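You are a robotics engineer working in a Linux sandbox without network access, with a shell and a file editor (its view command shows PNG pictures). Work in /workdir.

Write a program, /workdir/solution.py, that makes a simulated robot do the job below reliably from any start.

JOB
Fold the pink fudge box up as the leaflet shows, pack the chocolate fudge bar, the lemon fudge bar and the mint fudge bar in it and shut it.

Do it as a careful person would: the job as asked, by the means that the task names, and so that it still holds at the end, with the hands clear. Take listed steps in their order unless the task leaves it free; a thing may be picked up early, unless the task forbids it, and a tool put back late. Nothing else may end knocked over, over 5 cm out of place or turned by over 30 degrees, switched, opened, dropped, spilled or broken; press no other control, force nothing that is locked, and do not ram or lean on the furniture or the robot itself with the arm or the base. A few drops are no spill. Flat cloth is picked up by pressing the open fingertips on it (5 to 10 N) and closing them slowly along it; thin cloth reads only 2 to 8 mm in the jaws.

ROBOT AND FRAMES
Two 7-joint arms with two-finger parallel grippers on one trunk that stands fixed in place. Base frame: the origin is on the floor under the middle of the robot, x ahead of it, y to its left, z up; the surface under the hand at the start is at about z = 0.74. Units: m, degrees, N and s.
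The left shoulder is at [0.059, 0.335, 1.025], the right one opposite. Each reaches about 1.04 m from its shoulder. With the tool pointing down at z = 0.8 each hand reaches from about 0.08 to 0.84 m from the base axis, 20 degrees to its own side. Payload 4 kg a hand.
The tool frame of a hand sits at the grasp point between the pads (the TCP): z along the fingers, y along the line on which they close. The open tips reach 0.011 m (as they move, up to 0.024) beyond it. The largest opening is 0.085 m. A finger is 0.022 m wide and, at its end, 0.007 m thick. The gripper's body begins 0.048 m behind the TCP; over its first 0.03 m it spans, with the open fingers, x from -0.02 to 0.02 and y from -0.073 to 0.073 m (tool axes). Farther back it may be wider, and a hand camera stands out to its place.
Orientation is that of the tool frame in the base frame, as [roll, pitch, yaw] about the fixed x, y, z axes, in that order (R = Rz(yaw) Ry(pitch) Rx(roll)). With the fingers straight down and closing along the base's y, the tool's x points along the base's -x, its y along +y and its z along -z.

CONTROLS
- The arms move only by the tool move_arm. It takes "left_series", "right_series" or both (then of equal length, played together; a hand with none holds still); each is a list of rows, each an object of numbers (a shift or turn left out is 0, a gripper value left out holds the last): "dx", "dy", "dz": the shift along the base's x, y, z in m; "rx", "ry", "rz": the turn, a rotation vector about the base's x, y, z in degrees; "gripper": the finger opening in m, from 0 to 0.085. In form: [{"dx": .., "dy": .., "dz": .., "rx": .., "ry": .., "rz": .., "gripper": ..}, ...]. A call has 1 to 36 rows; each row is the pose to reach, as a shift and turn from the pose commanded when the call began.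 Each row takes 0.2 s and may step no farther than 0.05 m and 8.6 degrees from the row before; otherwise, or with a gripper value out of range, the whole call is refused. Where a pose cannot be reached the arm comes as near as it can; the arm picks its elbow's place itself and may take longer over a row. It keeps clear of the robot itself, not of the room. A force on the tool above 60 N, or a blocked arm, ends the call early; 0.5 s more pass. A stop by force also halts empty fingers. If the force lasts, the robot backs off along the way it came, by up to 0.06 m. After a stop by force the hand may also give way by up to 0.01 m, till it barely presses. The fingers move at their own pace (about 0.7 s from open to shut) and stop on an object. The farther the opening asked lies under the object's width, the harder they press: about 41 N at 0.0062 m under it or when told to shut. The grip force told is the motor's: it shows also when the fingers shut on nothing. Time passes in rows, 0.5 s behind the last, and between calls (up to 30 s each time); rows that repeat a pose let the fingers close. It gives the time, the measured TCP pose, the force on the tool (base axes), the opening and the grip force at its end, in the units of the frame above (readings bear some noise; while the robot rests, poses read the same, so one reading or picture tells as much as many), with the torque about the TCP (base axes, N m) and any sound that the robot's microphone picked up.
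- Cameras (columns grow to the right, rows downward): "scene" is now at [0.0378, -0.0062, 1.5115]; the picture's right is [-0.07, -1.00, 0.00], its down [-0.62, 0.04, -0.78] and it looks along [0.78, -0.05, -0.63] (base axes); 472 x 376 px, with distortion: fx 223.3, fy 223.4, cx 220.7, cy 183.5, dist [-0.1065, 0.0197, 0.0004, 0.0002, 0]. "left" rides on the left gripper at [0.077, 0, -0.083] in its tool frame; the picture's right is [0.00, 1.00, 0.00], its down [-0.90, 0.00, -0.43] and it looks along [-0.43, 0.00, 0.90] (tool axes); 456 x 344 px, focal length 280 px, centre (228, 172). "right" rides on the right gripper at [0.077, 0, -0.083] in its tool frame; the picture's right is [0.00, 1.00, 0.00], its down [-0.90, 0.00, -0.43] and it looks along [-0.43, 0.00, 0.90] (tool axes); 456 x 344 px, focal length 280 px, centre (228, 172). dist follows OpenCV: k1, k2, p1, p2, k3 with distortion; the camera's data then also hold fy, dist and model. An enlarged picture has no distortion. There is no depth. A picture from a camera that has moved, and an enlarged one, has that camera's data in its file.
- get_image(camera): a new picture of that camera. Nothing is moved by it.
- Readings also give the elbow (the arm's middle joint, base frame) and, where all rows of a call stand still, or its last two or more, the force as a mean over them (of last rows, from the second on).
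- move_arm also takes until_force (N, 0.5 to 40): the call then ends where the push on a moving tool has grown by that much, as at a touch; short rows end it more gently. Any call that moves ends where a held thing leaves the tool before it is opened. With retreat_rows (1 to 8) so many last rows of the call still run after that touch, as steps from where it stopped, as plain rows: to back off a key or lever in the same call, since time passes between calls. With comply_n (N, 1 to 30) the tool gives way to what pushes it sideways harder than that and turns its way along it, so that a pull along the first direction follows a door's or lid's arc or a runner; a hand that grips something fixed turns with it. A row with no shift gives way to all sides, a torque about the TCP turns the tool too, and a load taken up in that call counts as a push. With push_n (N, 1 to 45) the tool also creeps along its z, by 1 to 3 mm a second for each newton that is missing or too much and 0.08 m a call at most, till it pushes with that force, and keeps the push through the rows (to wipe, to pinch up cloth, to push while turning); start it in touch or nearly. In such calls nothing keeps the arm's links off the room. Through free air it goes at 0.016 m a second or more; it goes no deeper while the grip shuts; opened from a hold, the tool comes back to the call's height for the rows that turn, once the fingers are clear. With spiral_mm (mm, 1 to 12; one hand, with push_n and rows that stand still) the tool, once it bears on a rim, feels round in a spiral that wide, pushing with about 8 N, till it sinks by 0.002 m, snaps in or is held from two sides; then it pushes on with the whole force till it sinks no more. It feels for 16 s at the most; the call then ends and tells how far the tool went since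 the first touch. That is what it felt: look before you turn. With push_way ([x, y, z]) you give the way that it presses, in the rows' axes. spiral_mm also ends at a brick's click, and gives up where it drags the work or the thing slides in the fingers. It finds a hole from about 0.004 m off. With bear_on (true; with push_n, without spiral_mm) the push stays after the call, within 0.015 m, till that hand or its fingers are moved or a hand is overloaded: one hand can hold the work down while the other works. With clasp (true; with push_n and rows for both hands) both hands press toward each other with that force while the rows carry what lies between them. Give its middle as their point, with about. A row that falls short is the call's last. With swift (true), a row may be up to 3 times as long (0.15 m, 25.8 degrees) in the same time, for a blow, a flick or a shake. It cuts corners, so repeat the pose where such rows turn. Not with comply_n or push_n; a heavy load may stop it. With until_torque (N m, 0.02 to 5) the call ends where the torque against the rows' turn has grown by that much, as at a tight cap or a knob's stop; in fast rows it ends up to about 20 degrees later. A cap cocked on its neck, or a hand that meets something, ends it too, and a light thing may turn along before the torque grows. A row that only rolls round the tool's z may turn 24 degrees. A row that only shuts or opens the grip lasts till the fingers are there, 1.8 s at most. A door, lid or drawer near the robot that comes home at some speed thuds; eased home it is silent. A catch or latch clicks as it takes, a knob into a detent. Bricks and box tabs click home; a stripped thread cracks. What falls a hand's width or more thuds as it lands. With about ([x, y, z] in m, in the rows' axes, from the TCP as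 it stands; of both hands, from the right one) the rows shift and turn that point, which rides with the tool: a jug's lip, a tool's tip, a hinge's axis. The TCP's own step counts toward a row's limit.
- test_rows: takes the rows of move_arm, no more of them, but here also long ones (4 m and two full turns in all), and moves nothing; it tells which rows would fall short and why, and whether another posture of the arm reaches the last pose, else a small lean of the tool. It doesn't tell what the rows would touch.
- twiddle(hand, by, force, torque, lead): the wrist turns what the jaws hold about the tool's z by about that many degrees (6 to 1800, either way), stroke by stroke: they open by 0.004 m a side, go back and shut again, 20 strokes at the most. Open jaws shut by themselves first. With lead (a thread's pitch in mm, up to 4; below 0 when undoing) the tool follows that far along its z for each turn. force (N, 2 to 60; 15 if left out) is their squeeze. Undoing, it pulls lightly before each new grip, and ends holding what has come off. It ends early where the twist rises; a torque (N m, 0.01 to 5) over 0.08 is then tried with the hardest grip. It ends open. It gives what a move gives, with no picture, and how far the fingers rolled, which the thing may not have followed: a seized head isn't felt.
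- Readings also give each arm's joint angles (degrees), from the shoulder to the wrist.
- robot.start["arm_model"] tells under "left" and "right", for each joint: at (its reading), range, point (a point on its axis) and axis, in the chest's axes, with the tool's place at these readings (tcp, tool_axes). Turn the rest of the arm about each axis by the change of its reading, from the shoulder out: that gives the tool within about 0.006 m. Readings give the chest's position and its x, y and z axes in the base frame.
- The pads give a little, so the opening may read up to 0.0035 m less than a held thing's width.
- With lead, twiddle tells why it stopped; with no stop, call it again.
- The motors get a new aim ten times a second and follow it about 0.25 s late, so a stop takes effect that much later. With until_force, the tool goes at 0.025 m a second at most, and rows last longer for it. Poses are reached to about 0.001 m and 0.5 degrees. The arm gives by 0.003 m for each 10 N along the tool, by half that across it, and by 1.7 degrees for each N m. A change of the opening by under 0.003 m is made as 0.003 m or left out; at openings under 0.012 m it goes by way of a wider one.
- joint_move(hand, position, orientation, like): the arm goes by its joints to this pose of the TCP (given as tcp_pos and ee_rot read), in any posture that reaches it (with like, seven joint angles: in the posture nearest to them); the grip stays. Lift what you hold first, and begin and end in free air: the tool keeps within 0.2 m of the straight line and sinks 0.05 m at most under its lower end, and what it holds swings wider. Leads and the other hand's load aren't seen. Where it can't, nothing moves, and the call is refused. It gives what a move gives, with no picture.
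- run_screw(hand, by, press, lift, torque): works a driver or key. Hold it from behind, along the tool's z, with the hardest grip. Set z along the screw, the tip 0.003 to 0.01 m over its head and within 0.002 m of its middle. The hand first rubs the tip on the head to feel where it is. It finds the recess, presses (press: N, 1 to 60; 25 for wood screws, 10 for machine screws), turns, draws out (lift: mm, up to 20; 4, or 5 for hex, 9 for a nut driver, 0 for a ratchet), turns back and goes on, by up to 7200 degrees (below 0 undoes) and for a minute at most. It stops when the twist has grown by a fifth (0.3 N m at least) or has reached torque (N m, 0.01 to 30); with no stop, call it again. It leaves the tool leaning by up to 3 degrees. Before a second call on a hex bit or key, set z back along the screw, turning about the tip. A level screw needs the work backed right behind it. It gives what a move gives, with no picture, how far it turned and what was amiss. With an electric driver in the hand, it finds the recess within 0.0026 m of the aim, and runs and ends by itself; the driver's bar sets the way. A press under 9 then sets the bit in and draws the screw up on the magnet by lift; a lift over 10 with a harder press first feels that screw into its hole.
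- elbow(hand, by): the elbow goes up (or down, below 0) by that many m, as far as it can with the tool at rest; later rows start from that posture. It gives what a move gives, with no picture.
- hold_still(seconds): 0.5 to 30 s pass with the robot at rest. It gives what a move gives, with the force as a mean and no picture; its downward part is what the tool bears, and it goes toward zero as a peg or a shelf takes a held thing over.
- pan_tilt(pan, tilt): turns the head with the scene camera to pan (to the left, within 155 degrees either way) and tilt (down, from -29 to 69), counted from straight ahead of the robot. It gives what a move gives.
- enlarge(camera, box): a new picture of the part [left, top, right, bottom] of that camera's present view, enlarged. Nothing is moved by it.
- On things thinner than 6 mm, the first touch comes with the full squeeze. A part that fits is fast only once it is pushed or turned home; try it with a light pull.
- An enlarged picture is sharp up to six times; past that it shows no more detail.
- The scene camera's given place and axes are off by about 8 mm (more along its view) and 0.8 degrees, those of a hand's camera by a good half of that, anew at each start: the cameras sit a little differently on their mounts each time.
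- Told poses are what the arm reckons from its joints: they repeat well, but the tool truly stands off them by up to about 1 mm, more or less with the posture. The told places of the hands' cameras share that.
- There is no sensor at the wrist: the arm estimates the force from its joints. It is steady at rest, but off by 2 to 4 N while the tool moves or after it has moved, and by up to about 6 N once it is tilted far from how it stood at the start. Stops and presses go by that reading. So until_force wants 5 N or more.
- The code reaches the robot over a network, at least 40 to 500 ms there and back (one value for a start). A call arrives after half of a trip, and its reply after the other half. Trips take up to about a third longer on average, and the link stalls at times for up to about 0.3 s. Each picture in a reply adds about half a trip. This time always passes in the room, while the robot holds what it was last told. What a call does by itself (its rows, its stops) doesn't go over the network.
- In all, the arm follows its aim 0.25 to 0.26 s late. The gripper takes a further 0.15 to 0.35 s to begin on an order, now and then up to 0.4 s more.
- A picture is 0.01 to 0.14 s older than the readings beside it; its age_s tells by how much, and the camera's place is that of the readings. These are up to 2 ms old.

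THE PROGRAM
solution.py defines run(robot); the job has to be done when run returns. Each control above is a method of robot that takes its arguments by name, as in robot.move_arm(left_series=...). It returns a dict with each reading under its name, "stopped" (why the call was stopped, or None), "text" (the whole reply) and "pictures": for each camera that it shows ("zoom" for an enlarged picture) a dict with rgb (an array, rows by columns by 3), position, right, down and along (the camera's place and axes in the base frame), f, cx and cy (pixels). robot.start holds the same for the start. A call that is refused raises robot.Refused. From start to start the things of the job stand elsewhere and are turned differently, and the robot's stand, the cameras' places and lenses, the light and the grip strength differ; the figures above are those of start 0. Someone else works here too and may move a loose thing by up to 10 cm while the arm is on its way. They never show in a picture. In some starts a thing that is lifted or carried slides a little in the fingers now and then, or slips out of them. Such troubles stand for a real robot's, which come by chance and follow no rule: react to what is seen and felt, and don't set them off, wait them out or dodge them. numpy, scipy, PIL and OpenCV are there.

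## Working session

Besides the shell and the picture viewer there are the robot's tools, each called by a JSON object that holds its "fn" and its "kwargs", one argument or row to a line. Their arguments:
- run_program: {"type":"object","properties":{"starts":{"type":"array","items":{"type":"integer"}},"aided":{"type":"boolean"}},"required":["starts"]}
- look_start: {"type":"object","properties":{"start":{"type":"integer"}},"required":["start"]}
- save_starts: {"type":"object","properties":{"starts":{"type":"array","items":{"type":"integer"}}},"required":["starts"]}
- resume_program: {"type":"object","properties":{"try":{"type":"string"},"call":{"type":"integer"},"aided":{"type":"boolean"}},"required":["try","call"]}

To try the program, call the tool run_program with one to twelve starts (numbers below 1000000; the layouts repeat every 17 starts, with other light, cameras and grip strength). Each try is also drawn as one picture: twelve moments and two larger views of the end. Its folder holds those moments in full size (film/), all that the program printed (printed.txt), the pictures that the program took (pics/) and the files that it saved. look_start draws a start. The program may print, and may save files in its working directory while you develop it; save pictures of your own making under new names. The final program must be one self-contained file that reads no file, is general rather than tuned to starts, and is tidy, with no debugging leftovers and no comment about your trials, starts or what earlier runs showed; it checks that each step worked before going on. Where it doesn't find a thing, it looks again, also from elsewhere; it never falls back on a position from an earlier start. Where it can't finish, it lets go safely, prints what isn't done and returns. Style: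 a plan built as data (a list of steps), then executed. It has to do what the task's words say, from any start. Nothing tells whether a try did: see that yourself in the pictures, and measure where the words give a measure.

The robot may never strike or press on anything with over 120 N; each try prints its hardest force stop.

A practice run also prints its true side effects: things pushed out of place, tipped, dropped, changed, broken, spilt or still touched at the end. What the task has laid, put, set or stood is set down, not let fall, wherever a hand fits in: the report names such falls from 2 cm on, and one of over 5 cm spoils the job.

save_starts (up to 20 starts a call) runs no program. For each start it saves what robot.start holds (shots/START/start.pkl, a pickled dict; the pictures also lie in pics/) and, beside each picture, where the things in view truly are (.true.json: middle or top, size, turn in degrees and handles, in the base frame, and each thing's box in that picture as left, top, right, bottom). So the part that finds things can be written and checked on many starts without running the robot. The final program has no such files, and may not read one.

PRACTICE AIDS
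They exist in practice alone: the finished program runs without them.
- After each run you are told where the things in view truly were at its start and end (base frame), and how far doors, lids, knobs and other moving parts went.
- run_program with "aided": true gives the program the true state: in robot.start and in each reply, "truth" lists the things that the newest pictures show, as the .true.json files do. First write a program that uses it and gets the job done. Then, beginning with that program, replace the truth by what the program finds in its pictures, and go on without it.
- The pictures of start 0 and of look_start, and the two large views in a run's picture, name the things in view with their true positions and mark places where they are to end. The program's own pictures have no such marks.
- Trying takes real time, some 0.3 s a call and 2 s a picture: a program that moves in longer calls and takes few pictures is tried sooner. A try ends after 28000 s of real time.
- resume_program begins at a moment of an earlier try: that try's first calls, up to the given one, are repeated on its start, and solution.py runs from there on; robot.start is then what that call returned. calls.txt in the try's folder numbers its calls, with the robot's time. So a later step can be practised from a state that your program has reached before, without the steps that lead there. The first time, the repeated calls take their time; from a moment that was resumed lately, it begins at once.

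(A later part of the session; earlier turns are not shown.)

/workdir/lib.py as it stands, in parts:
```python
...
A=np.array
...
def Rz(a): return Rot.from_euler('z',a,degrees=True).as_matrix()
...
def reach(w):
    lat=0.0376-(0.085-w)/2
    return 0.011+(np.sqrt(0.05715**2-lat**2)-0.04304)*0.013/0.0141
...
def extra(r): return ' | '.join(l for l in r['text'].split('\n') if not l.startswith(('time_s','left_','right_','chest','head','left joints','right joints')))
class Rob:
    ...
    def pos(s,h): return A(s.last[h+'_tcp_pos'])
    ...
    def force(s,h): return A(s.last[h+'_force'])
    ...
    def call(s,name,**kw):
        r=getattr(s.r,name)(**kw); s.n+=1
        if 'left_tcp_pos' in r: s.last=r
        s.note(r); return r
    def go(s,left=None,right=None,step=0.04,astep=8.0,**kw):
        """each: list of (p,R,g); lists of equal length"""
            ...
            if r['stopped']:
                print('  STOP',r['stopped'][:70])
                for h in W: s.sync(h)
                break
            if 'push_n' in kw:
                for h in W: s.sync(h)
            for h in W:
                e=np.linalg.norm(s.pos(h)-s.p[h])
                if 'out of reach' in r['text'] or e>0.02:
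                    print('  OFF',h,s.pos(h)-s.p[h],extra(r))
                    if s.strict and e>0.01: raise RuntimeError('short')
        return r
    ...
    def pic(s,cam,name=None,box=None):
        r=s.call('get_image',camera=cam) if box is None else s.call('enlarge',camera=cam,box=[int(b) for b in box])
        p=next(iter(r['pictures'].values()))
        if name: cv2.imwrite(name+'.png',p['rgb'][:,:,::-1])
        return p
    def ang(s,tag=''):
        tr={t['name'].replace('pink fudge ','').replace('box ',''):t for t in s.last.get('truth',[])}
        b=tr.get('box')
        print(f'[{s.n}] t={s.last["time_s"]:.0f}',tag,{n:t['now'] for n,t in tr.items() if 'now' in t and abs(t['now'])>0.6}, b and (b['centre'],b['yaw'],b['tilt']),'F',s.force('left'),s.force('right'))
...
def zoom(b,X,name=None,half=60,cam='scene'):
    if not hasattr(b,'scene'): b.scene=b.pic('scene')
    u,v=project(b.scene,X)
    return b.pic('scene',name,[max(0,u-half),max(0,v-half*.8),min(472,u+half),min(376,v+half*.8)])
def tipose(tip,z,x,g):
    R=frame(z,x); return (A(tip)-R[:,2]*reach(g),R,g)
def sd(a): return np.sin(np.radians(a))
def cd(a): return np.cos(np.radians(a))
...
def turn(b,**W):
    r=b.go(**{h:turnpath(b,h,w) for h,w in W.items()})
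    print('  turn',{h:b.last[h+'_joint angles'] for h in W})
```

```bash
cd /workdir
cat > solution.py <<'EOF'
import sys,os
sys.path.insert(0,'/workdir')
from lib import *
def run(robot):
    b=Rob(robot)
    box=b.T['box']; c=A(box['centre']); c[2]=0.74; B=Rz(box['yaw'])
    W=lambda x,y,z: c+B@A([x,y,z])
    P=lambda tip,z,x,g=0: tipose(W(*tip),B@A(z),B@A(x),g)
    zl=[0,sd(25),-cd(25)]
    turn(b,left=P((0,-0.1,0.2),zl,[0,-1,0]),right=P((0.03,0.2,0.2),[0,0,-1],[0,1,0]))
    b.go(left=P((0.0,-0.01,0.1),zl,[0,-1,0]),right=P((0.15,0.02,0.1),[0,0,-1],[0,1,0]))
    b.go(left=P((0.0,-0.01,0.012),zl,[0,-1,0]))
    b.go(left=P((0.0,-0.01,0.0),zl,[0,-1,0]),step=0.001,until_force=6)
    b.go(left=(b.p['left']-[0,0,0.015],)); b.ang('hold')
    R=lambda x,z: P(((x+0.007),0.02,z),[0,0,-1],[0,1,0])
    def st(tag): print(tag,(B.T@(b.pos('right')-c)-[0.007,0,0.0238])*1000,B.T@b.force('right'),'L',B.T@(b.pos('left')-c)*1000,B.T@b.force('left'),b.T['box']['centre'],b.T.get('right side',{}).get('now'))
    b.go(right=[R(0.14,0.02),R(0.14,0.005)]); zoom(b,W(0.125,0.02,0.01),half=45); st('down')
    b.go(right=R(0.14,-0.003),step=0.001,until_force=5); st('touch')
    z0=b.pos('right')[2]-0.74-reach(0)
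    for x in np.arange(0.132,0.1205,-0.002):
        b.go(right=[R(x,z0)]*2); st('%.4f'%x)
    b.call('hold_still',seconds=3); st('3s')
    L=0.0516; h=x-L
    for a in range(4,50,5):
        b.go(right=[R(h+L*cd(a),z0+L*sd(a))]);
        st('a%d'%a)
    b.go(right=R(0.16,0.04)); st('rel')
EOF
```

```text
(no output)
```

{"fn": "run_program", "kwargs": {
  "starts": [0],
  "aided": true
}}

```text
start 0: the program ran to its end; ended at 38 s after 27 calls; force stops 0; side effects: fudge box is still touched; picture: runs/013_start0/film.png
truly, at the start (base frame, m): pink fudge box middle [0.633, 0.13, 0.741], turned 179.0 degrees; chocolate fudge bar middle [0.792, 0.218, 0.753], turned -78.0 degrees; pink fudge box inside top [0.633, 0.128, 0.743], turned 179.0 degrees; lemon fudge bar middle [0.806, 0.066, 0.753], turned -89.0 degrees; mint fudge bar middle [0.816, -0.294, 0.753], turned 15.0 degrees; pink fudge box right lid wing middle [0.531, -0.09, 0.741], turned to 0.0 degrees (shut 90.0, open 0.0); pink fudge box lid flap middle [0.626, -0.192, 0.741], turned to 0.0 degrees (shut 90.0, open 0.0); pink fudge box lid middle [0.628, -0.089, 0.741], turned to 0.0 degrees (shut 90.0, open 0.0); pink fudge box right front ear middle [0.528, 0.245, 0.741], turned to -0.0 degrees (shut 90.0, open 0.0); pink fudge box right side middle [0.525, 0.132, 0.741], turned to -0.0 degrees (shut 90.0, open 0.0); pink fudge box right back ear middle [0.523, 0.021, 0.741], turned to 0.0 degrees (shut 90.0, open 0.0); pink fudge box front wall middle [0.635, 0.242, 0.741], turned to -0.0 degrees (shut 90.0, open 0.0); cake pillar middle [0.53, -0.395, 0.767], turned -90.0 degrees; pink fudge box wall top middle [0.636, 0.271, 0.741], turned to -0.0 degrees (shut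 90.0, open 0.0); cake pillar middle [0.598, -0.395, 0.767], turned -90.0 degrees; pink fudge box inner wall middle [0.636, 0.3, 0.741], turned to -0.0 degrees (shut 90.0, open 0.0)
truly, at the end (base frame, m): pink fudge box middle [0.634, 0.13, 0.741], turned 179.0 degrees; chocolate fudge bar middle [0.792, 0.218, 0.753], turned -78.0 degrees; pink fudge box inside top [0.634, 0.128, 0.743], turned 179.0 degrees; lemon fudge bar middle [0.806, 0.066, 0.753], turned -89.0 degrees; pink fudge box right side middle [0.527, 0.132, 0.741], turned to 0.0 degrees (shut 90.0, open 0.0); pink fudge box front wall middle [0.636, 0.242, 0.741], turned to 0.0 degrees (shut 90.0, open 0.0); pink fudge box left side middle [0.741, 0.127, 0.741], turned to 0.0 degrees (shut 90.0, open 0.0); pink fudge box wall top middle [0.637, 0.271, 0.742], turned to -0.0 degrees (shut 90.0, open 0.0); pink fudge box right back ear middle [0.524, 0.02, 0.742], turned to 0.1 degrees (shut 90.0, open 0.0); pink fudge box back wall middle [0.631, 0.017, 0.741], turned to 0.0 degrees (shut 90.0, open 0.0); pink fudge box left front ear middle [0.743, 0.24, 0.742], turned to 0.0 degrees (shut 90.0, open 0.0); pink fudge box right front ear middle [0.529, 0.244, 0.742], turned to 0.0 degrees (shut 90.0, open 0.0); pink fudge box inner wall middle [0.637, 0.299, 0.742], turned to -0.0 degrees (shut 90.0, open 0.0); pink fudge box left back ear middle [0.738, 0.016, 0.742], turned to 0.0 degrees (shut 90.0, open 0.0); pink fudge box right lid wing middle [0.532, -0.091, 0.742], turned to -0.0 degrees (shut 90.0, open 0.0); pink fudge box lid middle [0.629, -0.09, 0.741], turned to -0.0 degrees (shut 90.0, open 0.0)
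truly, parts that move: pink fudge box right lid wing turns from 90 (shut) to 0 (open) degrees: 0 at the start, 0 to 0 on the way, -0 at the end; pink fudge box lid flap turns from 90 (shut) to 0 (open) degrees: 0 at the start, 0 to 0 on the way, 0 at the end; pink fudge box lid turns from 90 (shut) to 0 (open) degrees: 0 at the start, 0 to 0 on the way, -0 at the end; pink fudge box right front ear turns from 90 (shut) to 0 (open) degrees: -0 at the start, -0 to -0 on the way, 0 at the end; pink fudge box right side turns from 90 (shut) to 0 (open) degrees: -0 at the start, -0 to -0 on the way, 0 at the end; pink fudge box right back ear turns from 90 (shut) to 0 (open) degrees: 0 at the start, 0 to 0.1 on the way, 0.1 at the end; pink fudge box front wall turns from 90 (shut) to 0 (open) degrees: -0 at the start, -0 to -0 on the way, 0 at the end; pink fudge box wall top turns from 90 (shut) to 0 (open) degrees: -0 at the start, -0 to -0 on the way, -0 at the end
 -0.4   ] L [ -1.0525 -19.9214  28.2   ] [ 6.1514 -2.8931 23.9   ] [0.633, 0.13, 0.741] 0.0
0.1300 [130.5683  20.204    1.7   ] [3.496  0.2611 1.2   ] L [ -1.0525 -19.9214  28.2   ] [ 5.9515 -2.8966 23.8   ] [0.633, 0.13, 0.741] 0.0
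0.1280 [129.4755  19.7848   2.5   ] [ 4.0064 -0.3301  2.5   ] L [ -1.1525 -19.9231  28.2   ] [ 5.8515 -2.8983 23.6   ] [0.633, 0.13, 0.741] -0.0
0.1260 [127.5845  19.2518   2.6   ] [ 4.601  -0.0197  2.2   ] L [ -1.1525 -19.9231  28.2   ] [ 5.7515 -2.9001 23.6   ] [0.633, 0.13, 0.741] -0.0
0.1240 [125.6848  19.2186   2.5   ] [3.8907 0.568  2.9   ] L [ -1.1525 -19.9231  28.2   ] [ 5.6498 -2.8018 23.6   ] [0.633, 0.13, 0.741] -0.0
0.1220 [123.4869  19.0802   2.7   ] [ 4.5098 -0.5214  1.9   ] L [ -1.2525 -19.9249  28.2   ] [ 5.5498 -2.8036 23.6   ] [0.633, 0.13, 0.741] -0.0
3s [123.3869  19.0785   2.7   ] [ 4.4133 -0.7231  1.9   ] L [ -1.3524 -19.9266  28.2   ] [ 5.3481 -2.7071 23.4   ] [0.633, 0.13, 0.741] -0.0
a4 [122.6573  20.766    3.1   ] [ 2.2398 -2.2613 -2.2   ] L [ -1.3542 -19.8267  28.2   ] [ 5.4498 -2.8053 23.5   ] [0.633, 0.13, 0.741] 0.0
a9 [121.8662  20.2521   8.5   ] [ 0.7226 -1.2876 -4.3   ] L [ -1.4542 -19.8284  28.2   ] [ 5.4498 -2.8053 23.6   ] [0.633, 0.13, 0.741] 0.0
a14 [121.1645  20.3399  13.    ] [ 0.2192 -1.0963 -3.    ] L [ -1.4542 -19.8284  28.2   ] [ 5.3498 -2.8071 23.5   ] [0.634, 0.13, 0.741] 0.0
a19 [119.663   20.4137  16.8   ] [-0.6702 -1.712  -2.2   ] L [ -1.4542 -19.8284  28.2   ] [ 5.2481 -2.7088 23.3   ] [0.634, 0.13, 0.741] 0.0
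a24 [118.3632  20.391   20.9   ] [ 0.8156 -0.8859 -1.3   ] L [ -1.4542 -19.8284  28.2   ] [ 5.2498 -2.8088 23.5   ] [0.634, 0.13, 0.741] 0.0
a29 [115.7601  20.5456  25.4   ] [ 0.8278 -1.5858  0.6   ] L [ -1.4542 -19.8284  28.2   ] [ 5.2481 -2.7088 23.5   ] [0.634, 0.13, 0.741] 0.0
a34 [113.8604  20.5124  29.    ] [ 1.24   -2.2787 -2.3   ] L [ -1.4559 -19.7284  28.5   ] [ 5.1481 -2.7106 23.5   ] [0.634, 0.13, 0.741] 0.0
a39 [111.2556  20.767   32.6   ] [ 0.9191 -1.0841 -1.7   ] L [ -1.4559 -19.7284  28.5   ] [ 5.0481 -2.7123 23.5   ] [0.634, 0.13, 0.741] 0.0
a44 [107.8613  20.4077  36.    ] [ 1.519  -1.0737 -2.8   ] L [ -1.4559 -19.7284  28.5   ] [ 5.1481 -2.7106 23.5   ] [0.634, 0.13, 0.741] 0.0
a49 [104.5566  20.6501  38.4   ] [ 0.9068 -0.3842 -1.6   ] L [ -1.4559 -19.7284  28.5   ] [ 5.0481 -2.7123 23.4   ] [0.634, 0.13, 0.741] 0.0
rel [159.7779  19.9137  39.    ] [ 0.4104 -0.5929 -0.3   ] L [ -1.5559 -19.7302  28.5   ] [ 4.9464 -2.6141 23.3   ] [0.634, 0.13, 0.741] 0.0
```

```bash
cd /workdir; head -5 runs/013_start0/printed.txt | cut -c1-200; cat > solution.py <<'EOF'
import sys,os
sys.path.insert(0,'/workdir')
from lib import *
def run(robot):
    b=Rob(robot)
    b.pic('scene')
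    box=b.T['box']; c=A(box['centre']); c[2]=0.74; B=Rz(box['yaw'])
    W=lambda x,y,z: c+B@A([x,y,z])
    P=lambda tip,z,x,g=0: tipose(W(*tip),B@A(z),B@A(x),g)
    def st(tag): print(tag,np.round((B.T@(b.pos('right')-c)-[off,0,reach(g)])*1000,1),np.round(B.T@b.force('right'),1),b.T['box']['centre'],b.T['box']['yaw'],b.T['box']['tilt'],b.T.get('right side',{}).get('now'),b.last['right_grip_width'])
    for name,xd,g,off in (('pad',[0,1,0],0.05,-0.025),('side',[-1,0,0],0.02,0.011)):
        R=lambda x,z: P(((x+off),0.02,z),[0,0,-1],xd,g)
        if name=='pad':
            # single pad: lean so that the inner finger clears the card
            tl=8; zt=A([sd(tl),0,-cd(tl)]); yt=A([cd(tl),0,sd(tl)])
            tl=-8; zt=A([-sd(tl),0,-cd(tl)])
            g=0.05
            R=lambda x,z: P(A([x,0.02,z])-0.025*A([cd(8),0,-sd(8)]),[-sd(8),0,-cd(8)],xd,g)
        b.go(right=(b.p['right']+[0,0,0.05],))
        turn(b,right=R(0.145,0.1))
        b.go(right=[R(0.14,0.02),R(0.14,0.005)]); st('down')
        b.go(right=R(0.14,-0.003),step=0.001,until_force=5); st('touch')
        z0=b.pos('right')[2]-R(0.14,0)[0][2]
        b.go(right=R(0.14,z0)); b.pic('right',name+'0',[128,170,328,330])
        for x in np.arange(0.134,0.1225,-0.002):
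            b.go(right=[R(x,z0)]); st('%.4f'%x)
        b.pic('right',name+'1',[128,170,328,330])
        L=0.0516; h=x-L
        for a in range(4,30,6):
            b.go(right=[R(h+L*cd(a),z0+L*sd(a))]);
            st('a%d'%a)
        b.go(right=R(0.15,0.04)); st('rel')
        if b.T['right side']['now']>2: break
EOF
```

```text
  turn {'left': [5.1, 42.2, 18.8, 66.8, -37.7, 80.4, -70.3], 'right': [34.6, 43.8, 20.1, 57.9, -14.0, 80.2, -108.1]}
  STOP stopped in row 10 (left hand): the force on the tool changed by as muc
[5] t=16 hold {} ([0.633, 0.13, 0.741], 179.0, 0) F [-6.4  3.1 23.8] [ 0.   1.7 -1.4]
down [140.8598  20.7837   4.6   ] [ 0.5209 -1.1911  1.3   ] L [ -0.9508 -20.0196  28.2   ] [ 6.3531 -2.9896 23.9   ] [0.633, 0.13, 0.741] 0.0
touch [140.3634  20.575    0.    ] [-0.8156  0.8859  4.5   ] L [ -1.0507 -20.0214  28.2   ] [ 6.1514 -2.8931 23.8   ] [0.633, 0.13, 0.741] 0.0
```

{"fn": "resume_program", "kwargs": {
  "try": "runs/013_start0",
  "call": 5,
  "aided": true
}}

```text
start 0: the program ran to its end; ended at 52 s after 39 calls; force stops 0; side effects: fudge box is still touched; picture: runs/014_start0/film.png
truly, at the start (base frame, m): pink fudge box middle [0.633, 0.13, 0.741], turned 179.0 degrees; chocolate fudge bar middle [0.792, 0.218, 0.753], turned -78.0 degrees; pink fudge box inside top [0.633, 0.128, 0.743], turned 179.0 degrees; lemon fudge bar middle [0.806, 0.066, 0.753], turned -89.0 degrees; mint fudge bar middle [0.816, -0.294, 0.753], turned 15.0 degrees; pink fudge box right lid wing middle [0.531, -0.09, 0.741], turned to 0.0 degrees (shut 90.0, open 0.0); pink fudge box lid flap middle [0.626, -0.192, 0.741], turned to 0.0 degrees (shut 90.0, open 0.0); pink fudge box lid middle [0.628, -0.089, 0.741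], turned to 0.0 degrees (shut 90.0, open 0.0); pink fudge box right front ear middle [0.528, 0.245, 0.741], turned to -0.0 degrees (shut 90.0, open 0.0); pink fudge box right side middle [0.525, 0.132, 0.741], turned to -0.0 degrees (shut 90.0, open 0.0); pink fudge box right back ear middle [0.523, 0.021, 0.741], turned to 0.0 degrees (shut 90.0, open 0.0); pink fudge box front wall middle [0.635, 0.242, 0.741], turned to -0.0 degrees (shut 90.0, open 0.0); cake pillar middle [0.53, -0.395, 0.767], turned -90.0 degrees; pink fudge box wall top middle [0.636, 0.271, 0.741], turned to -0.0 degrees (shut 90.0, open 0.0); cake pillar middle [0.598, -0.395, 0.767], turned -90.0 degrees; pink fudge box inner wall middle [0.636, 0.3, 0.741], turned to -0.0 degrees (shut 90.0, open 0.0)
truly, at the end (base frame, m): pink fudge box middle [0.642, 0.13, 0.741], turned 179.0 degrees; chocolate fudge bar middle [0.795, 0.219, 0.753], turned -82.0 degrees; pink fudge box inside top [0.642, 0.129, 0.743], turned 179.0 degrees; lemon fudge bar middle [0.806, 0.066, 0.753], turned -89.0 degrees; pink fudge box right side middle [0.535, 0.131, 0.742], turned to 0.8 degrees (shut 90.0, open 0.0); pink fudge box front wall middle [0.643, 0.243, 0.742], turned to 0.0 degrees (shut 90.0, open 0.0); pink fudge box left side middle [0.749, 0.129, 0.742], turned to 0.0 degrees (shut 90.0, open 0.0); pink fudge box wall top middle [0.643, 0.272, 0.742], turned to -0.0 degrees (shut 90.0, open 0.0); pink fudge box right back ear middle [0.534, 0.02, 0.742], turned to 0.0 degrees (shut 90.0, open 0.0); pink fudge box back wall middle [0.641, 0.018, 0.741], turned to 0.0 degrees (shut 90.0, open 0.0); pink fudge box right front ear middle [0.536, 0.244, 0.742], turned to 0.0 degrees (shut 90.0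, open 0.0); pink fudge box left front ear middle [0.75, 0.242, 0.742], turned to 0.5 degrees (shut 90.0, open 0.0); pink fudge box inner wall middle [0.643, 0.3, 0.742], turned to -0.0 degrees (shut 90.0, open 0.0); pink fudge box left back ear middle [0.748, 0.018, 0.742], turned to 0.0 degrees (shut 90.0, open 0.0); pink fudge box right lid wing middle [0.543, -0.091, 0.742], turned to 0.0 degrees (shut 90.0, open 0.0); pink fudge box lid middle [0.64, -0.089, 0.741], turned to -0.0 degrees (shut 90.0, open 0.0)
truly, parts that move: pink fudge box right lid wing turns from 90 (shut) to 0 (open) degrees: 0 at the start, 0 to 0 on the way, 0 at the end; pink fudge box lid flap turns from 90 (shut) to 0 (open) degrees: 0 at the start, 0 to 0 on the way, 0 at the end; pink fudge box lid turns from 90 (shut) to 0 (open) degrees: 0 at the start, 0 to 0 on the way, -0 at the end; pink fudge box right front ear turns from 90 (shut) to 0 (open) degrees: -0 at the start, -0 to -0 on the way, 0 at the end; pink fudge box right side turns from 90 (shut) to 0 (open) degrees: -0 at the start, -0 to 1.9 on the way, 0.8 at the end; pink fudge box right back ear turns from 90 (shut) to 0 (open) degrees: 0 at the start, 0 to 0 on the way, 0 at the end; pink fudge box front wall turns from 90 (shut) to 0 (open) degrees: -0 at the start, -0 to -0 on the way, 0 at the end; pink fudge box wall top turns from 90 (shut) to 0 (open) degrees: -0 at the start, -0 to -0 on the way, -0 at the end
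7.9] [-0.4 -0.5  0.4] [0.633, 0.13, 0.741] 179.0 0 0.0 0.0506
  STOP stopped in row 8 (right hand): the force on the tool changed by as muc
touch [143.2  19.9   4.2] [-0.6 -2.3 -0.1] [0.633, 0.13, 0.741] 179.0 0 0.0 0.0506
0.1340 [136.8  19.9   4.1] [ 0.1  0.3 -0.6] [0.634, 0.13, 0.741] 179.0 0 0.0 0.0506
0.1320 [134.6  20.    3.9] [1.  0.5 0.5] [0.634, 0.13, 0.741] 179.0 0 -0.0 0.0506
0.1300 [133.1  20.    4.3] [0.8 0.3 0. ] [0.635, 0.13, 0.741] 179.0 0 0.0 0.0506
0.1280 [131.5  20.5   4.2] [ 1.6  0.8 -1. ] [0.637, 0.13, 0.741] 179.0 0 0.0 0.0509
0.1260 [129.3  19.6   4.4] [ 1.9  0.9 -0.9] [0.639, 0.13, 0.741] 179.0 0 0.1 0.0509
0.1240 [127.6  19.9   4.2] [ 2.8  1.7 -0.6] [0.64, 0.131, 0.741] 179.0 0 0.1 0.0509
a4 [126.6  20.    6.9] [ 1.4  0.4 -2.1] [0.641, 0.13, 0.741] 179.0 0 1.9 0.0506
a10 [125.7  19.9  12.7] [ 0.4 -1.5 -4.4] [0.641, 0.13, 0.741] 179.0 0 1.1 0.0506
a16 [124.5  20.2  18.1] [ 1.5 -0.4 -3.9] [0.641, 0.13, 0.741] 179.0 0 1.1 0.0506
a22 [122.5  20.1  23. ] [-0.4 -0.6 -2.5] [0.641, 0.13, 0.741] 179.0 0 1.1 0.0506
a28 [119.9  20.1  28.3] [-0.6 -1.1 -0.8] [0.641, 0.13, 0.741] 179.0 0 1.1 0.0506
rel [153.3  19.7  42.9] [ 0.3 -1.6  0.1] [0.641, 0.13, 0.741] 179.0 0 1.1 0.0506
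  turn {'right': [45.6, 49.6, -2.1, 63.9, 1.6, 66.5, -48.8]}
down [139.   19.4   4.3] [-0.8 -1.  -0.2] [0.641, 0.13, 0.741] 179.0 0 1.1 0.0205
  STOP stopped in row 8 (right hand): the force on the tool changed by as muc
touch [139.3  19.9   0.2] [-0.1 -0.6  0.2] [0.641, 0.13, 0.741] 179.0 0 1.1 0.0205
0.1340 [134.1  19.6   0.3] [ 0.6 -1.8 -0.9] [0.641, 0.13, 0.741] 179.0 0 1.1 0.0205
0.1320 [131.7  19.8   0.8] [ 0.7 -0.9 -1.2] [0.641, 0.13, 0.741] 179.0 0 1.1 0.0205
0.1300 [130.1  19.5   0.3] [ 0.3 -0.3 -0.9] [0.641, 0.13, 0.741] 179.0 0 1.1 0.0205
0.1280 [127.7  19.9   0.4] [ 1.4 -0.3  0.3] [0.641, 0.13, 0.741] 179.0 0 1.1 0.0205
0.1260 [126.2  19.9   0.4] [ 1.4 -1.1 -0.3] [0.641, 0.13, 0.741] 179.0 0 1.1 0.0205
0.1240 [124.5  20.    0.4] [ 1.4 -1.9 -1.1] [0.641, 0.13, 0.741] 179.0 0 0.9 0.0205
a4 [123.6  20.    3.5] [ 0.4 -0.4 -1.4] [0.642, 0.13, 0.742] 179.0 0 0.8 0.0205
a10 [123.7  20.4   8.8] [-0.8 -0.7 -2. ] [0.642, 0.13, 0.742] 179.0 0 0.8 0.0205
a16 [121.8  19.5  14.9] [ 0.5 -0.3 -3.2] [0.642, 0.13, 0.742] 179.0 0 0.8 0.0205
a22 [120.6  19.8  19.6] [ 0.4 -0.7 -2.5] [0.642, 0.13, 0.742] 179.0 0 0.8 0.0205
a28 [118.1  19.9  24.6] [ 0.2 -0.4 -3.3] [0.642, 0.13, 0.742] 179.0 0 0.8 0.0205
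rel [149.7  19.4  40.1] [-0.  -3.3 -2.3] [0.642, 0.13, 0.741] 179.0 0 0.8 0.0205
```

```bash
cd /workdir
cat > solution.py <<'EOF'
import sys,os
sys.path.insert(0,'/workdir')
from lib import *
def run(robot):
    b=Rob(robot)
    b.pic('scene')
    box=b.T['box']; c=A(box['centre']); c[2]=0.74; B=Rz(box['yaw'])
    W=lambda x,y,z: c+B@A([x,y,z])
    P=lambda tip,z,x,g=0: tipose(W(*tip),B@A(z),B@A(x),g)
    def st(tag): print(tag,np.round((B.T@(b.pos('right')-c)-[off,0,reach(g)])*1000,1),np.round(B.T@b.force('right'),1),'L',np.round(B.T@(b.pos('left')-c)*1000,1),np.round(B.T@b.force('left'),1),b.T['box']['centre'],b.T['box']['yaw'],b.T['box']['tilt'],b.T.get('right side',{}).get('now'))
    g=0.02; off=0.011
    R=lambda x,z: P(((x+off),0.02,z),[0,0,-1],[1,0,0],g)
    st('0')
    b.go(left=(b.p['left']+B@A([0.008,0,0]),)); st('pre')
    turn(b,right=R(0.145,0.1))
    b.go(right=[R(0.14,0.02),R(0.14,0.005)]); 
    b.go(right=R(0.14,-0.003),step=0.001,until_force=5); st('touch')
    z0=b.pos('right')[2]-R(0.14,0)[0][2]
    b.go(right=R(0.14,z0))
    b.go(right=R(0.118,z0),step=0.002,until_force=8); st('edge')
    zoom(b,W(0.125,0.02,0.01),'e',half=45)
    way=[float(v) for v in B@A([-1,0,0])]
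    for k in range(4):
        b.go(right=(b.p['right']+[0,0,0.008],),step=0.002,push_n=8,push_way=way); st('up'); print(extra(b.last))
    zoom(b,W(0.125,0.02,0.01),'f',half=45)
    b.go(right=R(0.15,0.04)); st('rel')
EOF
```

```text
(no output)
```

{"fn": "resume_program", "kwargs": {
  "try": "runs/013_start0",
  "call": 5,
  "aided": true
}}

```text
start 0: the program ran to its end; ended at 37 s after 15 calls; force stops 0; side effects: fudge box is still touched; picture: runs/015_start0/film.png
truly, at the start (base frame, m): pink fudge box middle [0.633, 0.13, 0.741], turned 179.0 degrees; chocolate fudge bar middle [0.792, 0.218, 0.753], turned -78.0 degrees; pink fudge box inside top [0.633, 0.128, 0.743], turned 179.0 degrees; lemon fudge bar middle [0.806, 0.066, 0.753], turned -89.0 degrees; mint fudge bar middle [0.816, -0.294, 0.753], turned 15.0 degrees; pink fudge box right lid wing middle [0.531, -0.09, 0.741], turned to 0.0 degrees (shut 90.0, open 0.0); pink fudge box lid flap middle [0.626, -0.192, 0.741], turned to 0.0 degrees (shut 90.0, open 0.0); pink fudge box lid middle [0.628, -0.089, 0.741], turned to 0.0 degrees (shut 90.0, open 0.0); pink fudge box right front ear middle [0.528, 0.245, 0.741], turned to -0.0 degrees (shut 90.0, open 0.0); pink fudge box right side middle [0.525, 0.132, 0.741], turned to -0.0 degrees (shut 90.0, open 0.0); pink fudge box right back ear middle [0.523, 0.021, 0.741], turned to 0.0 degrees (shut 90.0, open 0.0); pink fudge box front wall middle [0.635, 0.242, 0.741], turned to -0.0 degrees (shut 90.0, open 0.0); cake pillar middle [0.53, -0.395, 0.767], turned -90.0 degrees; pink fudge box wall top middle [0.636, 0.271, 0.741], turned to -0.0 degrees (shut 90.0, open 0.0); cake pillar middle [0.598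, -0.395, 0.767], turned -90.0 degrees; pink fudge box inner wall middle [0.636, 0.3, 0.741], turned to -0.0 degrees (shut 90.0, open 0.0)
truly, at the end (base frame, m): pink fudge box middle [0.635, 0.13, 0.741], turned 179.0 degrees; chocolate fudge bar middle [0.792, 0.218, 0.753], turned -79.0 degrees; pink fudge box inside top [0.635, 0.128, 0.743], turned 179.0 degrees; lemon fudge bar middle [0.806, 0.066, 0.753], turned -89.0 degrees; mint fudge bar middle [0.816, -0.294, 0.753], turned 15.0 degrees; pink fudge box right side middle [0.528, 0.131, 0.742], turned to 0.6 degrees (shut 90.0, open 0.0); pink fudge box front wall middle [0.637, 0.242, 0.742], turned to 0.0 degrees (shut 90.0, open 0.0); pink fudge box left side middle [0.743, 0.128, 0.742], turned to 0.0 degrees (shut 90.0, open 0.0); pink fudge box wall top middle [0.637, 0.271, 0.742], turned to -0.0 degrees (shut 90.0, open 0.0); pink fudge box right back ear middle [0.527, 0.019, 0.742], turned to 0.0 degrees (shut 90.0, open 0.0); pink fudge box back wall middle [0.634, 0.017, 0.741], turned to 0.0 degrees (shut 90.0, open 0.0); pink fudge box right front ear middle [0.53, 0.244, 0.742], turned to 0.0 degrees (shut 90.0, open 0.0); pink fudge box left front ear middle [0.744, 0.241, 0.742], turned to 0.0 degrees (shut 90.0, open 0.0); pink fudge box inner wall middle [0.638, 0.299, 0.742], turned to -0.0 degrees (shut 90.0, open 0.0); pink fudge box left back ear middle [0.741, 0.017, 0.742], turned to 0.0 degrees (shut 90.0, open 0.0); pink fudge box right lid wing middle [0.536, -0.092, 0.741], turned to 0.0 degrees (shut 90.0, open 0.0)
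truly, parts that move: pink fudge box right lid wing turns from 90 (shut) to 0 (open) degrees: 0 at the start, 0 to 0 on the way, 0 at the end; pink fudge box lid flap turns from 90 (shut) to 0 (open) degrees: 0 at the start, 0 to 0 on the way, 0 at the end; pink fudge box lid turns from 90 (shut) to 0 (open) degrees: 0 at the start, 0 to 0 on the way, -0 at the end; pink fudge box right front ear turns from 90 (shut) to 0 (open) degrees: -0 at the start, -0 to -0 on the way, 0 at the end; pink fudge box right side turns from 90 (shut) to 0 (open) degrees: -0 at the start, -0 to 0.6 on the way, 0.6 at the end; pink fudge box right back ear turns from 90 (shut) to 0 (open) degrees: 0 at the start, 0 to 0 on the way, 0 at the end; pink fudge box front wall turns from 90 (shut) to 0 (open) degrees: -0 at the start, -0 to -0 on the way, 0 at the end; pink fudge box wall top turns from 90 (shut) to 0 (open) degrees: -0 at the start, -0 to -0 on the way, -0 at the end
0 [139.7  20.4 100. ] [ 0.  -1.7 -1.4] L [ -0.8 -19.9  28.5] [ 6.5 -3.  23.8] [0.633, 0.13, 0.741] 179.0 0 0.0
pre [139.4  20.5  99.8] [ 0.2 -1.6 -1.4] L [ -0.3 -19.9  28.5] [-6.4 -1.6 19.6] [0.633, 0.13, 0.741] 179.0 0 0.0
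  turn {'right': [29.1, 55.9, -41.5, 63.1, 35.3, 72.5, 111.7]}
touch [139.7  19.5   0.3] [-0.3 -0.   3.3] L [ -0.2 -19.8  28.2] [-6.2 -1.9 19.2] [0.633, 0.13, 0.741] 179.0 0 0.0
  STOP stopped in row 7 (right hand): the force on the tool changed by as muc
edge [132.7  20.1   0.3] [ 1.8 -0.8 -1.5] L [  0.  -19.9  28.9] [-1.1 -1.6  1.1] [0.633, 0.13, 0.741] 179.0 0 0.0
up [126.2  20.6   8.3] [ 0.  -1.3 -2.2] L [ -0.5 -19.9  28.7] [-2.9 -1.   2.4] [0.636, 0.13, 0.741] 179.0 0 0.6

up [115.6  20.6  16.7] [ 0.2 -1.9 -0.3] L [ -0.4 -20.   28.7] [-2.7 -0.9  2.7] [0.636, 0.13, 0.741] 179.0 0 0.6

up [104.9  20.   23.8] [ 1.4 -1.7 -2.6] L [ -0.4 -20.   28.7] [-2.6 -0.8  2.8] [0.636, 0.13, 0.741] 179.0 0 0.6

up [97.1 20.5 31.7] [ 0.5 -0.9 -3.5] L [ -0.4 -20.   28.7] [-2.7 -0.9  2.8] [0.636, 0.13, 0.741] 179.0 0 0.6

rel [150.4  20.3  40.1] [-0.3 -0.5 -2.6] L [ -0.3 -20.   28.7] [-2.4 -0.9  2.9] [0.635, 0.13, 0.741] 179.0 0 0.6
```

```bash
cd /workdir
python3 - <<'EOF'
s=open('solution.py').read()
a=s.index("    b.go(left=(b.p['left']+B@A([0.008")
s=s[:a]+"""    b.go(left=(b.p['left']+B@A([0.006,0,-0.015]),)); st('pre')
    turn(b,right=R(0.145,0.1))
    z0=0
    b.go(right=[R(0.14,0.02),R(0.14,z0),R(0.14,z0)]); st('down')
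    for x in (0.130,0.126):
        b.go(right=R(x,z0),step=0.002); st('edge')
    L=0.0516; h=x-L
    for a in range(4,50,5):
        b.go(right=[R(h+L*cd(a),z0+L*sd(a))]);
        st('a%d'%a)
    zoom(b,W(0.125,0.02,0.01),'f',half=45)
    b.go(right=R(0.16,0.04)); st('rel')
"""
open('solution.py','w').write(s)
EOF
```

```text
(no output)
```

{"fn": "resume_program", "kwargs": {
  "try": "runs/013_start0",
  "call": 4,
  "aided": true
}}

```text
start 0: the program ran to its end; ended at 36 s after 19 calls; force stops 0; side effects: fudge box is still touched; picture: runs/016_start0/film.png
truly, at the start (base frame, m): pink fudge box middle [0.633, 0.13, 0.741], turned 179.0 degrees; chocolate fudge bar middle [0.792, 0.218, 0.753], turned -78.0 degrees; pink fudge box inside top [0.633, 0.128, 0.743], turned 179.0 degrees; lemon fudge bar middle [0.806, 0.066, 0.753], turned -89.0 degrees; mint fudge bar middle [0.816, -0.294, 0.753], turned 15.0 degrees; pink fudge box right lid wing middle [0.531, -0.09, 0.741], turned to 0.0 degrees (shut 90.0, open 0.0); pink fudge box lid flap middle [0.626, -0.192, 0.741], turned to 0.0 degrees (shut 90.0, open 0.0); pink fudge box lid middle [0.628, -0.089, 0.741], turned to 0.0 degrees (shut 90.0, open 0.0); pink fudge box right front ear middle [0.528, 0.245, 0.741], turned to -0.0 degrees (shut 90.0, open 0.0); pink fudge box right side middle [0.525, 0.132, 0.741], turned to -0.0 degrees (shut 90.0, open 0.0); pink fudge box right back ear middle [0.523, 0.021, 0.741], turned to 0.0 degrees (shut 90.0, open 0.0); pink fudge box front wall middle [0.635, 0.242, 0.741], turned to -0.0 degrees (shut 90.0, open 0.0); cake pillar middle [0.53, -0.395, 0.767], turned -90.0 degrees; pink fudge box wall top middle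 [0.636, 0.271, 0.741], turned to -0.0 degrees (shut 90.0, open 0.0); cake pillar middle [0.598, -0.395, 0.767], turned -90.0 degrees; pink fudge box inner wall middle [0.636, 0.3, 0.741], turned to -0.0 degrees (shut 90.0, open 0.0)
truly, at the end (base frame, m): pink fudge box middle [0.633, 0.13, 0.741], turned 179.0 degrees; chocolate fudge bar middle [0.792, 0.218, 0.753], turned -78.0 degrees; pink fudge box inside top [0.633, 0.128, 0.743], turned 179.0 degrees; lemon fudge bar middle [0.806, 0.066, 0.753], turned -89.0 degrees; mint fudge bar middle [0.816, -0.294, 0.753], turned 15.0 degrees; pink fudge box right side middle [0.526, 0.132, 0.741], turned to 0.0 degrees (shut 90.0, open 0.0); pink fudge box front wall middle [0.635, 0.242, 0.741], turned to 0.0 degrees (shut 90.0, open 0.0); pink fudge box left side middle [0.74, 0.128, 0.741], turned to 0.0 degrees (shut 90.0, open 0.0); pink fudge box wall top middle [0.636, 0.271, 0.742], turned to -0.0 degrees (shut 90.0, open 0.0); pink fudge box right back ear middle [0.524, 0.02, 0.741], turned to 0.0 degrees (shut 90.0, open 0.0); pink fudge box back wall middle [0.631, 0.018, 0.741], turned to 0.0 degrees (shut 90.0, open 0.0); pink fudge box left front ear middle [0.742, 0.24, 0.742], turned to 0.0 degrees (shut 90.0, open 0.0); pink fudge box right front ear middle [0.528, 0.245, 0.742], turned to 0.0 degrees (shut 90.0, open 0.0); pink fudge box inner wall middle [0.636, 0.3, 0.742], turned to -0.0 degrees (shut 90.0, open 0.0); pink fudge box left back ear middle [0.738, 0.016, 0.741], turned to 0.0 degrees (shut 90.0, open 0.0); pink fudge box right lid wing middle [0.532, -0.091, 0.741], turned to 0.0 degrees (shut 90.0, open 0.0)
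truly, parts that move: pink fudge box right lid wing turns from 90 (shut) to 0 (open) degrees: 0 at the start, 0 to 0 on the way, 0 at the end; pink fudge box lid flap turns from 90 (shut) to 0 (open) degrees: 0 at the start, 0 to 0 on the way, 0 at the end; pink fudge box lid turns from 90 (shut) to 0 (open) degrees: 0 at the start, 0 to 0 on the way, -0 at the end; pink fudge box right front ear turns from 90 (shut) to 0 (open) degrees: -0 at the start, -0 to -0 on the way, 0 at the end; pink fudge box right side turns from 90 (shut) to 0 (open) degrees: -0 at the start, -0 to 13.1 on the way, 0 at the end; pink fudge box right back ear turns from 90 (shut) to 0 (open) degrees: 0 at the start, 0 to 0 on the way, 0 at the end; pink fudge box front wall turns from 90 (shut) to 0 (open) degrees: -0 at the start, -0 to -0 on the way, 0 at the end; pink fudge box wall top turns from 90 (shut) to 0 (open) degrees: -0 at the start, -0 to -0 on the way, -0 at the end
0 [139.1  20.4  99.7] [ 0.1 -1.6 -1.4] L [ -0.3 -20.   29. ] [-1.1 -1.3  1.6] [0.633, 0.13, 0.741] 179.0 0 0.0
pre [139.4  20.5  99.9] [ 0.  -1.6 -1.3] L [  0.3 -20.1  28.5] [-2.7 -2.1 21. ] [0.633, 0.13, 0.741] 179.0 0 0.0
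  turn {'right': [29.3, 55.9, -41.5, 63.0, 35.4, 72.6, 111.8]}
down [140.1  19.8   0.4] [ 2.  -1.1 -0.9] L [  0.3 -20.1  28.5] [-2.6 -2.3 21.3] [0.633, 0.13, 0.741] 179.0 0 0.0
edge [133.1  20.2   0.3] [ 3.   0.1 -0.7] L [  0.3 -20.1  28.5] [-2.7 -2.2 21.1] [0.633, 0.13, 0.741] 179.0 0 0.0
edge [132.8  20.1   0.4] [8.5 2.  1.6] L [  0.3 -20.1  28.5] [-3.  -2.3 20.9] [0.633, 0.13, 0.741] 179.0 0 0.0
a4 [132.7  19.9   0.9] [ 7.6  1.  -1.8] L [  0.3 -20.1  28.5] [-2.9 -2.3 20.9] [0.633, 0.13, 0.741] 179.0 0 0.6
a9 [132.4  20.3   5.4] [ 7.2  1.9 -3.2] L [  0.2 -20.1  28.5] [-3.  -2.4 20.9] [0.633, 0.13, 0.741] 179.0 0 5.6
a14 [131.7  20.3   9.1] [ 8.7  0.4 -5.6] L [  0.1 -20.1  28.5] [-3.2 -2.3 20.8] [0.633, 0.13, 0.741] 179.0 0 10.0
a19 [130.7  19.7  13.1] [ 7.8 -0.3 -5.5] L [ -0.1 -20.1  28.5] [-3.7 -2.2 20.5] [0.633, 0.13, 0.741] 179.0 0 13.1
a24 [121.9  19.7  21.5] [ 0.9 -0.1 -3.4] L [ -0.2 -20.1  28.5] [-3.5 -2.2 20.9] [0.633, 0.13, 0.741] 179.0 0 0.0
a29 [119.9  20.2  25.6] [ 0.5 -0.1 -4.8] L [ -0.2 -20.1  28.5] [-3.5 -2.3 20.8] [0.633, 0.13, 0.741] 179.0 0 0.0
a34 [118.3  19.5  29.2] [-0.9 -0.  -2.8] L [ -0.2 -20.1  28.5] [-3.5 -2.3 21. ] [0.633, 0.13, 0.741] 179.0 0 0.0
a39 [115.1  20.   32.7] [ 1.  -0.9 -2.1] L [ -0.2 -20.1  28.5] [-3.5 -2.3 20.9] [0.633, 0.13, 0.741] 179.0 0 0.0
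a44 [112.1  20.5  36.1] [ 0.6 -1.4 -3.4] L [ -0.2 -20.1  28.5] [-3.5 -2.2 20.8] [0.633, 0.13, 0.741] 179.0 0 0.0
a49 [108.2  19.8  39.2] [ 0.8 -0.6 -1.3] L [ -0.2 -20.1  28.5] [-3.5 -2.3 20.8] [0.633, 0.13, 0.741] 179.0 0 0.0
rel [161.   20.4  40.1] [-1.8  0.3 -0.9] L [ -0.2 -20.1  28.5] [-3.6 -2.2 20.9] [0.633, 0.13, 0.741] 179.0 0 0.0
```

```bash
cd /workdir
cat > solution.py <<'EOF'
import sys,os
sys.path.insert(0,'/workdir')
from lib import *
def run(robot):
    b=Rob(robot)
    b.pic('scene')
    box=b.T['box']; c=A(box['centre']); c[2]=0.74; B=Rz(box['yaw'])
    W=lambda x,y,z: c+B@A([x,y,z])
    P=lambda tip,z,x,g=0: tipose(W(*tip),B@A(z),B@A(x),g)
    def st(tag): print(tag,np.round((B.T@(b.pos('right')-c)-[off,0,reach(g)])*1000,1),np.round(B.T@b.force('right'),1),'L',np.round(B.T@b.force('left'),1),b.T['box']['centre'],b.T['box']['yaw'],b.T['box']['tilt'],[b.T.get(n,{}).get('now') for n in ('right side','right front ear')])
    g=0.02; off=0.011
    R=lambda x,z: P(((x+off),0.02,z),[0,0,-1],[1,0,0],g)
    zl=[0,sd(35),-cd(35)]
    b.go(left=(b.p['left']+[0,0,0.02],))
    b.go(left=[P((-0.02,-0.02,0.02),zl,[0,-1,0]),P((-0.02,-0.02,0.008),zl,[0,-1,0])]); 
    b.go(left=P((-0.012,-0.02,0.008-0.02),zl,[0,-1,0]),step=0.005); st('pre')
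    turn(b,right=R(0.145,0.1))
    z0=-0.0005
    b.go(right=[R(0.14,0.02),R(0.14,z0),R(0.14,z0)]); st('down')
    L=0.0516; h=0.0816
    def arc(a,r): return R(h+r*cd(a),z0+r*sd(a))
    b.go(right=arc(0,L-0.011),step=0.004); st('edge')
    b.go(right=[arc(a,L-0.011) for a in range(6,49,6)]); st('48')
    zoom(b,W(0.11,0.0,0.01),'f',half=45)
    b.go(right=[arc(a,L-0.011) for a in range(54,91,6)]); st('90')
    b.go(right=[arc(a,L-0.011) for a in range(96,136,6)]); st('132')
    zoom(b,W(0.11,0.0,0.01),'g',half=45)
    for wait in (0,5,10,20,30):
        if wait: 
            b.go(right=[arc(a,L-0.011) for a in range(60,136,12)]); b.call('hold_still',seconds=wait); st('held')
        b.go(right=[arc(a,L-0.011) for a in range(132,50,-12)]+[R(0.14,0.04)]); st('rel %d'%wait)
EOF
```

```text
(no output)
```

{"fn": "resume_program", "kwargs": {
  "try": "runs/013_start0",
  "call": 4,
  "aided": true
}}

```text
start 0: the program crashed; ended at 19 s after 4 calls; force stops 0; side effects: fudge box is still touched; picture: runs/017_start0/film.png
truly, at the start (base frame, m): pink fudge box middle [0.633, 0.13, 0.741], turned 179.0 degrees; chocolate fudge bar middle [0.792, 0.218, 0.753], turned -78.0 degrees; pink fudge box inside top [0.633, 0.128, 0.743], turned 179.0 degrees; lemon fudge bar middle [0.806, 0.066, 0.753], turned -89.0 degrees; mint fudge bar middle [0.816, -0.294, 0.753], turned 15.0 degrees; pink fudge box right lid wing middle [0.531, -0.09, 0.741], turned to 0.0 degrees (shut 90.0, open 0.0); pink fudge box lid flap middle [0.626, -0.192, 0.741], turned to 0.0 degrees (shut 90.0, open 0.0); pink fudge box lid middle [0.628, -0.089, 0.741], turned to 0.0 degrees (shut 90.0, open 0.0); pink fudge box right front ear middle [0.528, 0.245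, 0.741], turned to -0.0 degrees (shut 90.0, open 0.0); pink fudge box right side middle [0.525, 0.132, 0.741], turned to -0.0 degrees (shut 90.0, open 0.0); pink fudge box right back ear middle [0.523, 0.021, 0.741], turned to 0.0 degrees (shut 90.0, open 0.0); pink fudge box front wall middle [0.635, 0.242, 0.741], turned to -0.0 degrees (shut 90.0, open 0.0); cake pillar middle [0.53, -0.395, 0.767], turned -90.0 degrees; pink fudge box wall top middle [0.636, 0.271, 0.741], turned to -0.0 degrees (shut 90.0, open 0.0); cake pillar middle [0.598, -0.395, 0.767], turned -90.0 degrees; pink fudge box inner wall middle [0.636, 0.3, 0.741], turned to -0.0 degrees (shut 90.0, open 0.0)
truly, at the end (base frame, m): pink fudge box middle [0.633, 0.13, 0.741], turned 179.0 degrees; chocolate fudge bar middle [0.792, 0.218, 0.753], turned -78.0 degrees; pink fudge box inside top [0.633, 0.128, 0.743], turned 179.0 degrees; lemon fudge bar middle [0.806, 0.066, 0.753], turned -89.0 degrees; pink fudge box front wall middle [0.635, 0.242, 0.741], turned to 0.0 degrees (shut 90.0, open 0.0); pink fudge box left side middle [0.74, 0.128, 0.741], turned to 0.0 degrees (shut 90.0, open 0.0); pink fudge box wall top middle [0.636, 0.271, 0.742], turned to -0.0 degrees (shut 90.0, open 0.0); pink fudge box left front ear middle [0.742, 0.24, 0.741], turned to 0.0 degrees (shut 90.0, open 0.0); pink fudge box right side middle [0.525, 0.132, 0.741], turned to 0.0 degrees (shut 90.0, open 0.0); pink fudge box inner wall middle [0.636, 0.3, 0.742], turned to -0.0 degrees (shut 90.0, open 0.0); pink fudge box back wall middle [0.63, 0.018, 0.741], turned to 0.0 degrees (shut 90.0, open 0.0); pink fudge box right front ear middle [0.528, 0.245, 0.741], turned to 0.0 degrees (shut 90.0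, open 0.0); pink fudge box right back ear middle [0.523, 0.021, 0.741], turned to 0.0 degrees (shut 90.0, open 0.0); pink fudge box left back ear middle [0.737, 0.016, 0.741], turned to 0.0 degrees (shut 90.0, open 0.0); pink fudge box right lid wing middle [0.531, -0.09, 0.742], turned to 0.0 degrees (shut 90.0, open 0.0); pink fudge box lid middle [0.628, -0.089, 0.742], turned to -0.0 degrees (shut 90.0, open 0.0)
truly, parts that move: pink fudge box right lid wing turns from 90 (shut) to 0 (open) degrees: 0 at the start, 0 to 0 on the way, 0 at the end; pink fudge box lid flap turns from 90 (shut) to 0 (open) degrees: 0 at the start, 0 to 0 on the way, 0 at the end; pink fudge box lid turns from 90 (shut) to 0 (open) degrees: 0 at the start, 0 to 0 on the way, -0 at the end; pink fudge box right front ear turns from 90 (shut) to 0 (open) degrees: -0 at the start, -0 to -0 on the way, 0 at the end; pink fudge box right side turns from 90 (shut) to 0 (open) degrees: -0 at the start, -0 to -0 on the way, 0 at the end; pink fudge box right back ear turns from 90 (shut) to 0 (open) degrees: 0 at the start, 0 to 0 on the way, 0 at the end; pink fudge box front wall turns from 90 (shut) to 0 (open) degrees: -0 at the start, -0 to -0 on the way, 0 at the end; pink fudge box wall top turns from 90 (shut) to 0 (open) degrees: -0 at the start, -0 to -0 on the way, -0 at the end
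  OFF left [ 0.0076 -0.0006  0.0205] 
Traceback (most recent call last):
  File "solution.py", line 16, in run
    b.go(left=P((-0.012,-0.02,0.008-0.02),zl,[0,-1,0]),step=0.005); st('pre')
    ~~~~^^^^^^^^^^^^^^^^^^^^^^^^^^^^^^^^^^^^^^^^^^^^^^^^^^^^^^^^^^
  File "/workdir/lib.py", line 71, in go
    if s.strict and e>0.01: raise RuntimeError('short')
                            ^^^^^^^^^^^^^^^^^^^^^^^^^^^
RuntimeError: short
```

```bash
cd /workdir; sed -i "s/if 'out of reach' in r\['text'\] or e>0.02:/if 'out of reach' in r['text'] or 'short by' in r['text'] or e>0.03:/" lib.py; grep -n "short by" lib.py
```

```text
69:                if 'out of reach' in r['text'] or 'short by' in r['text'] or e>0.03:
```

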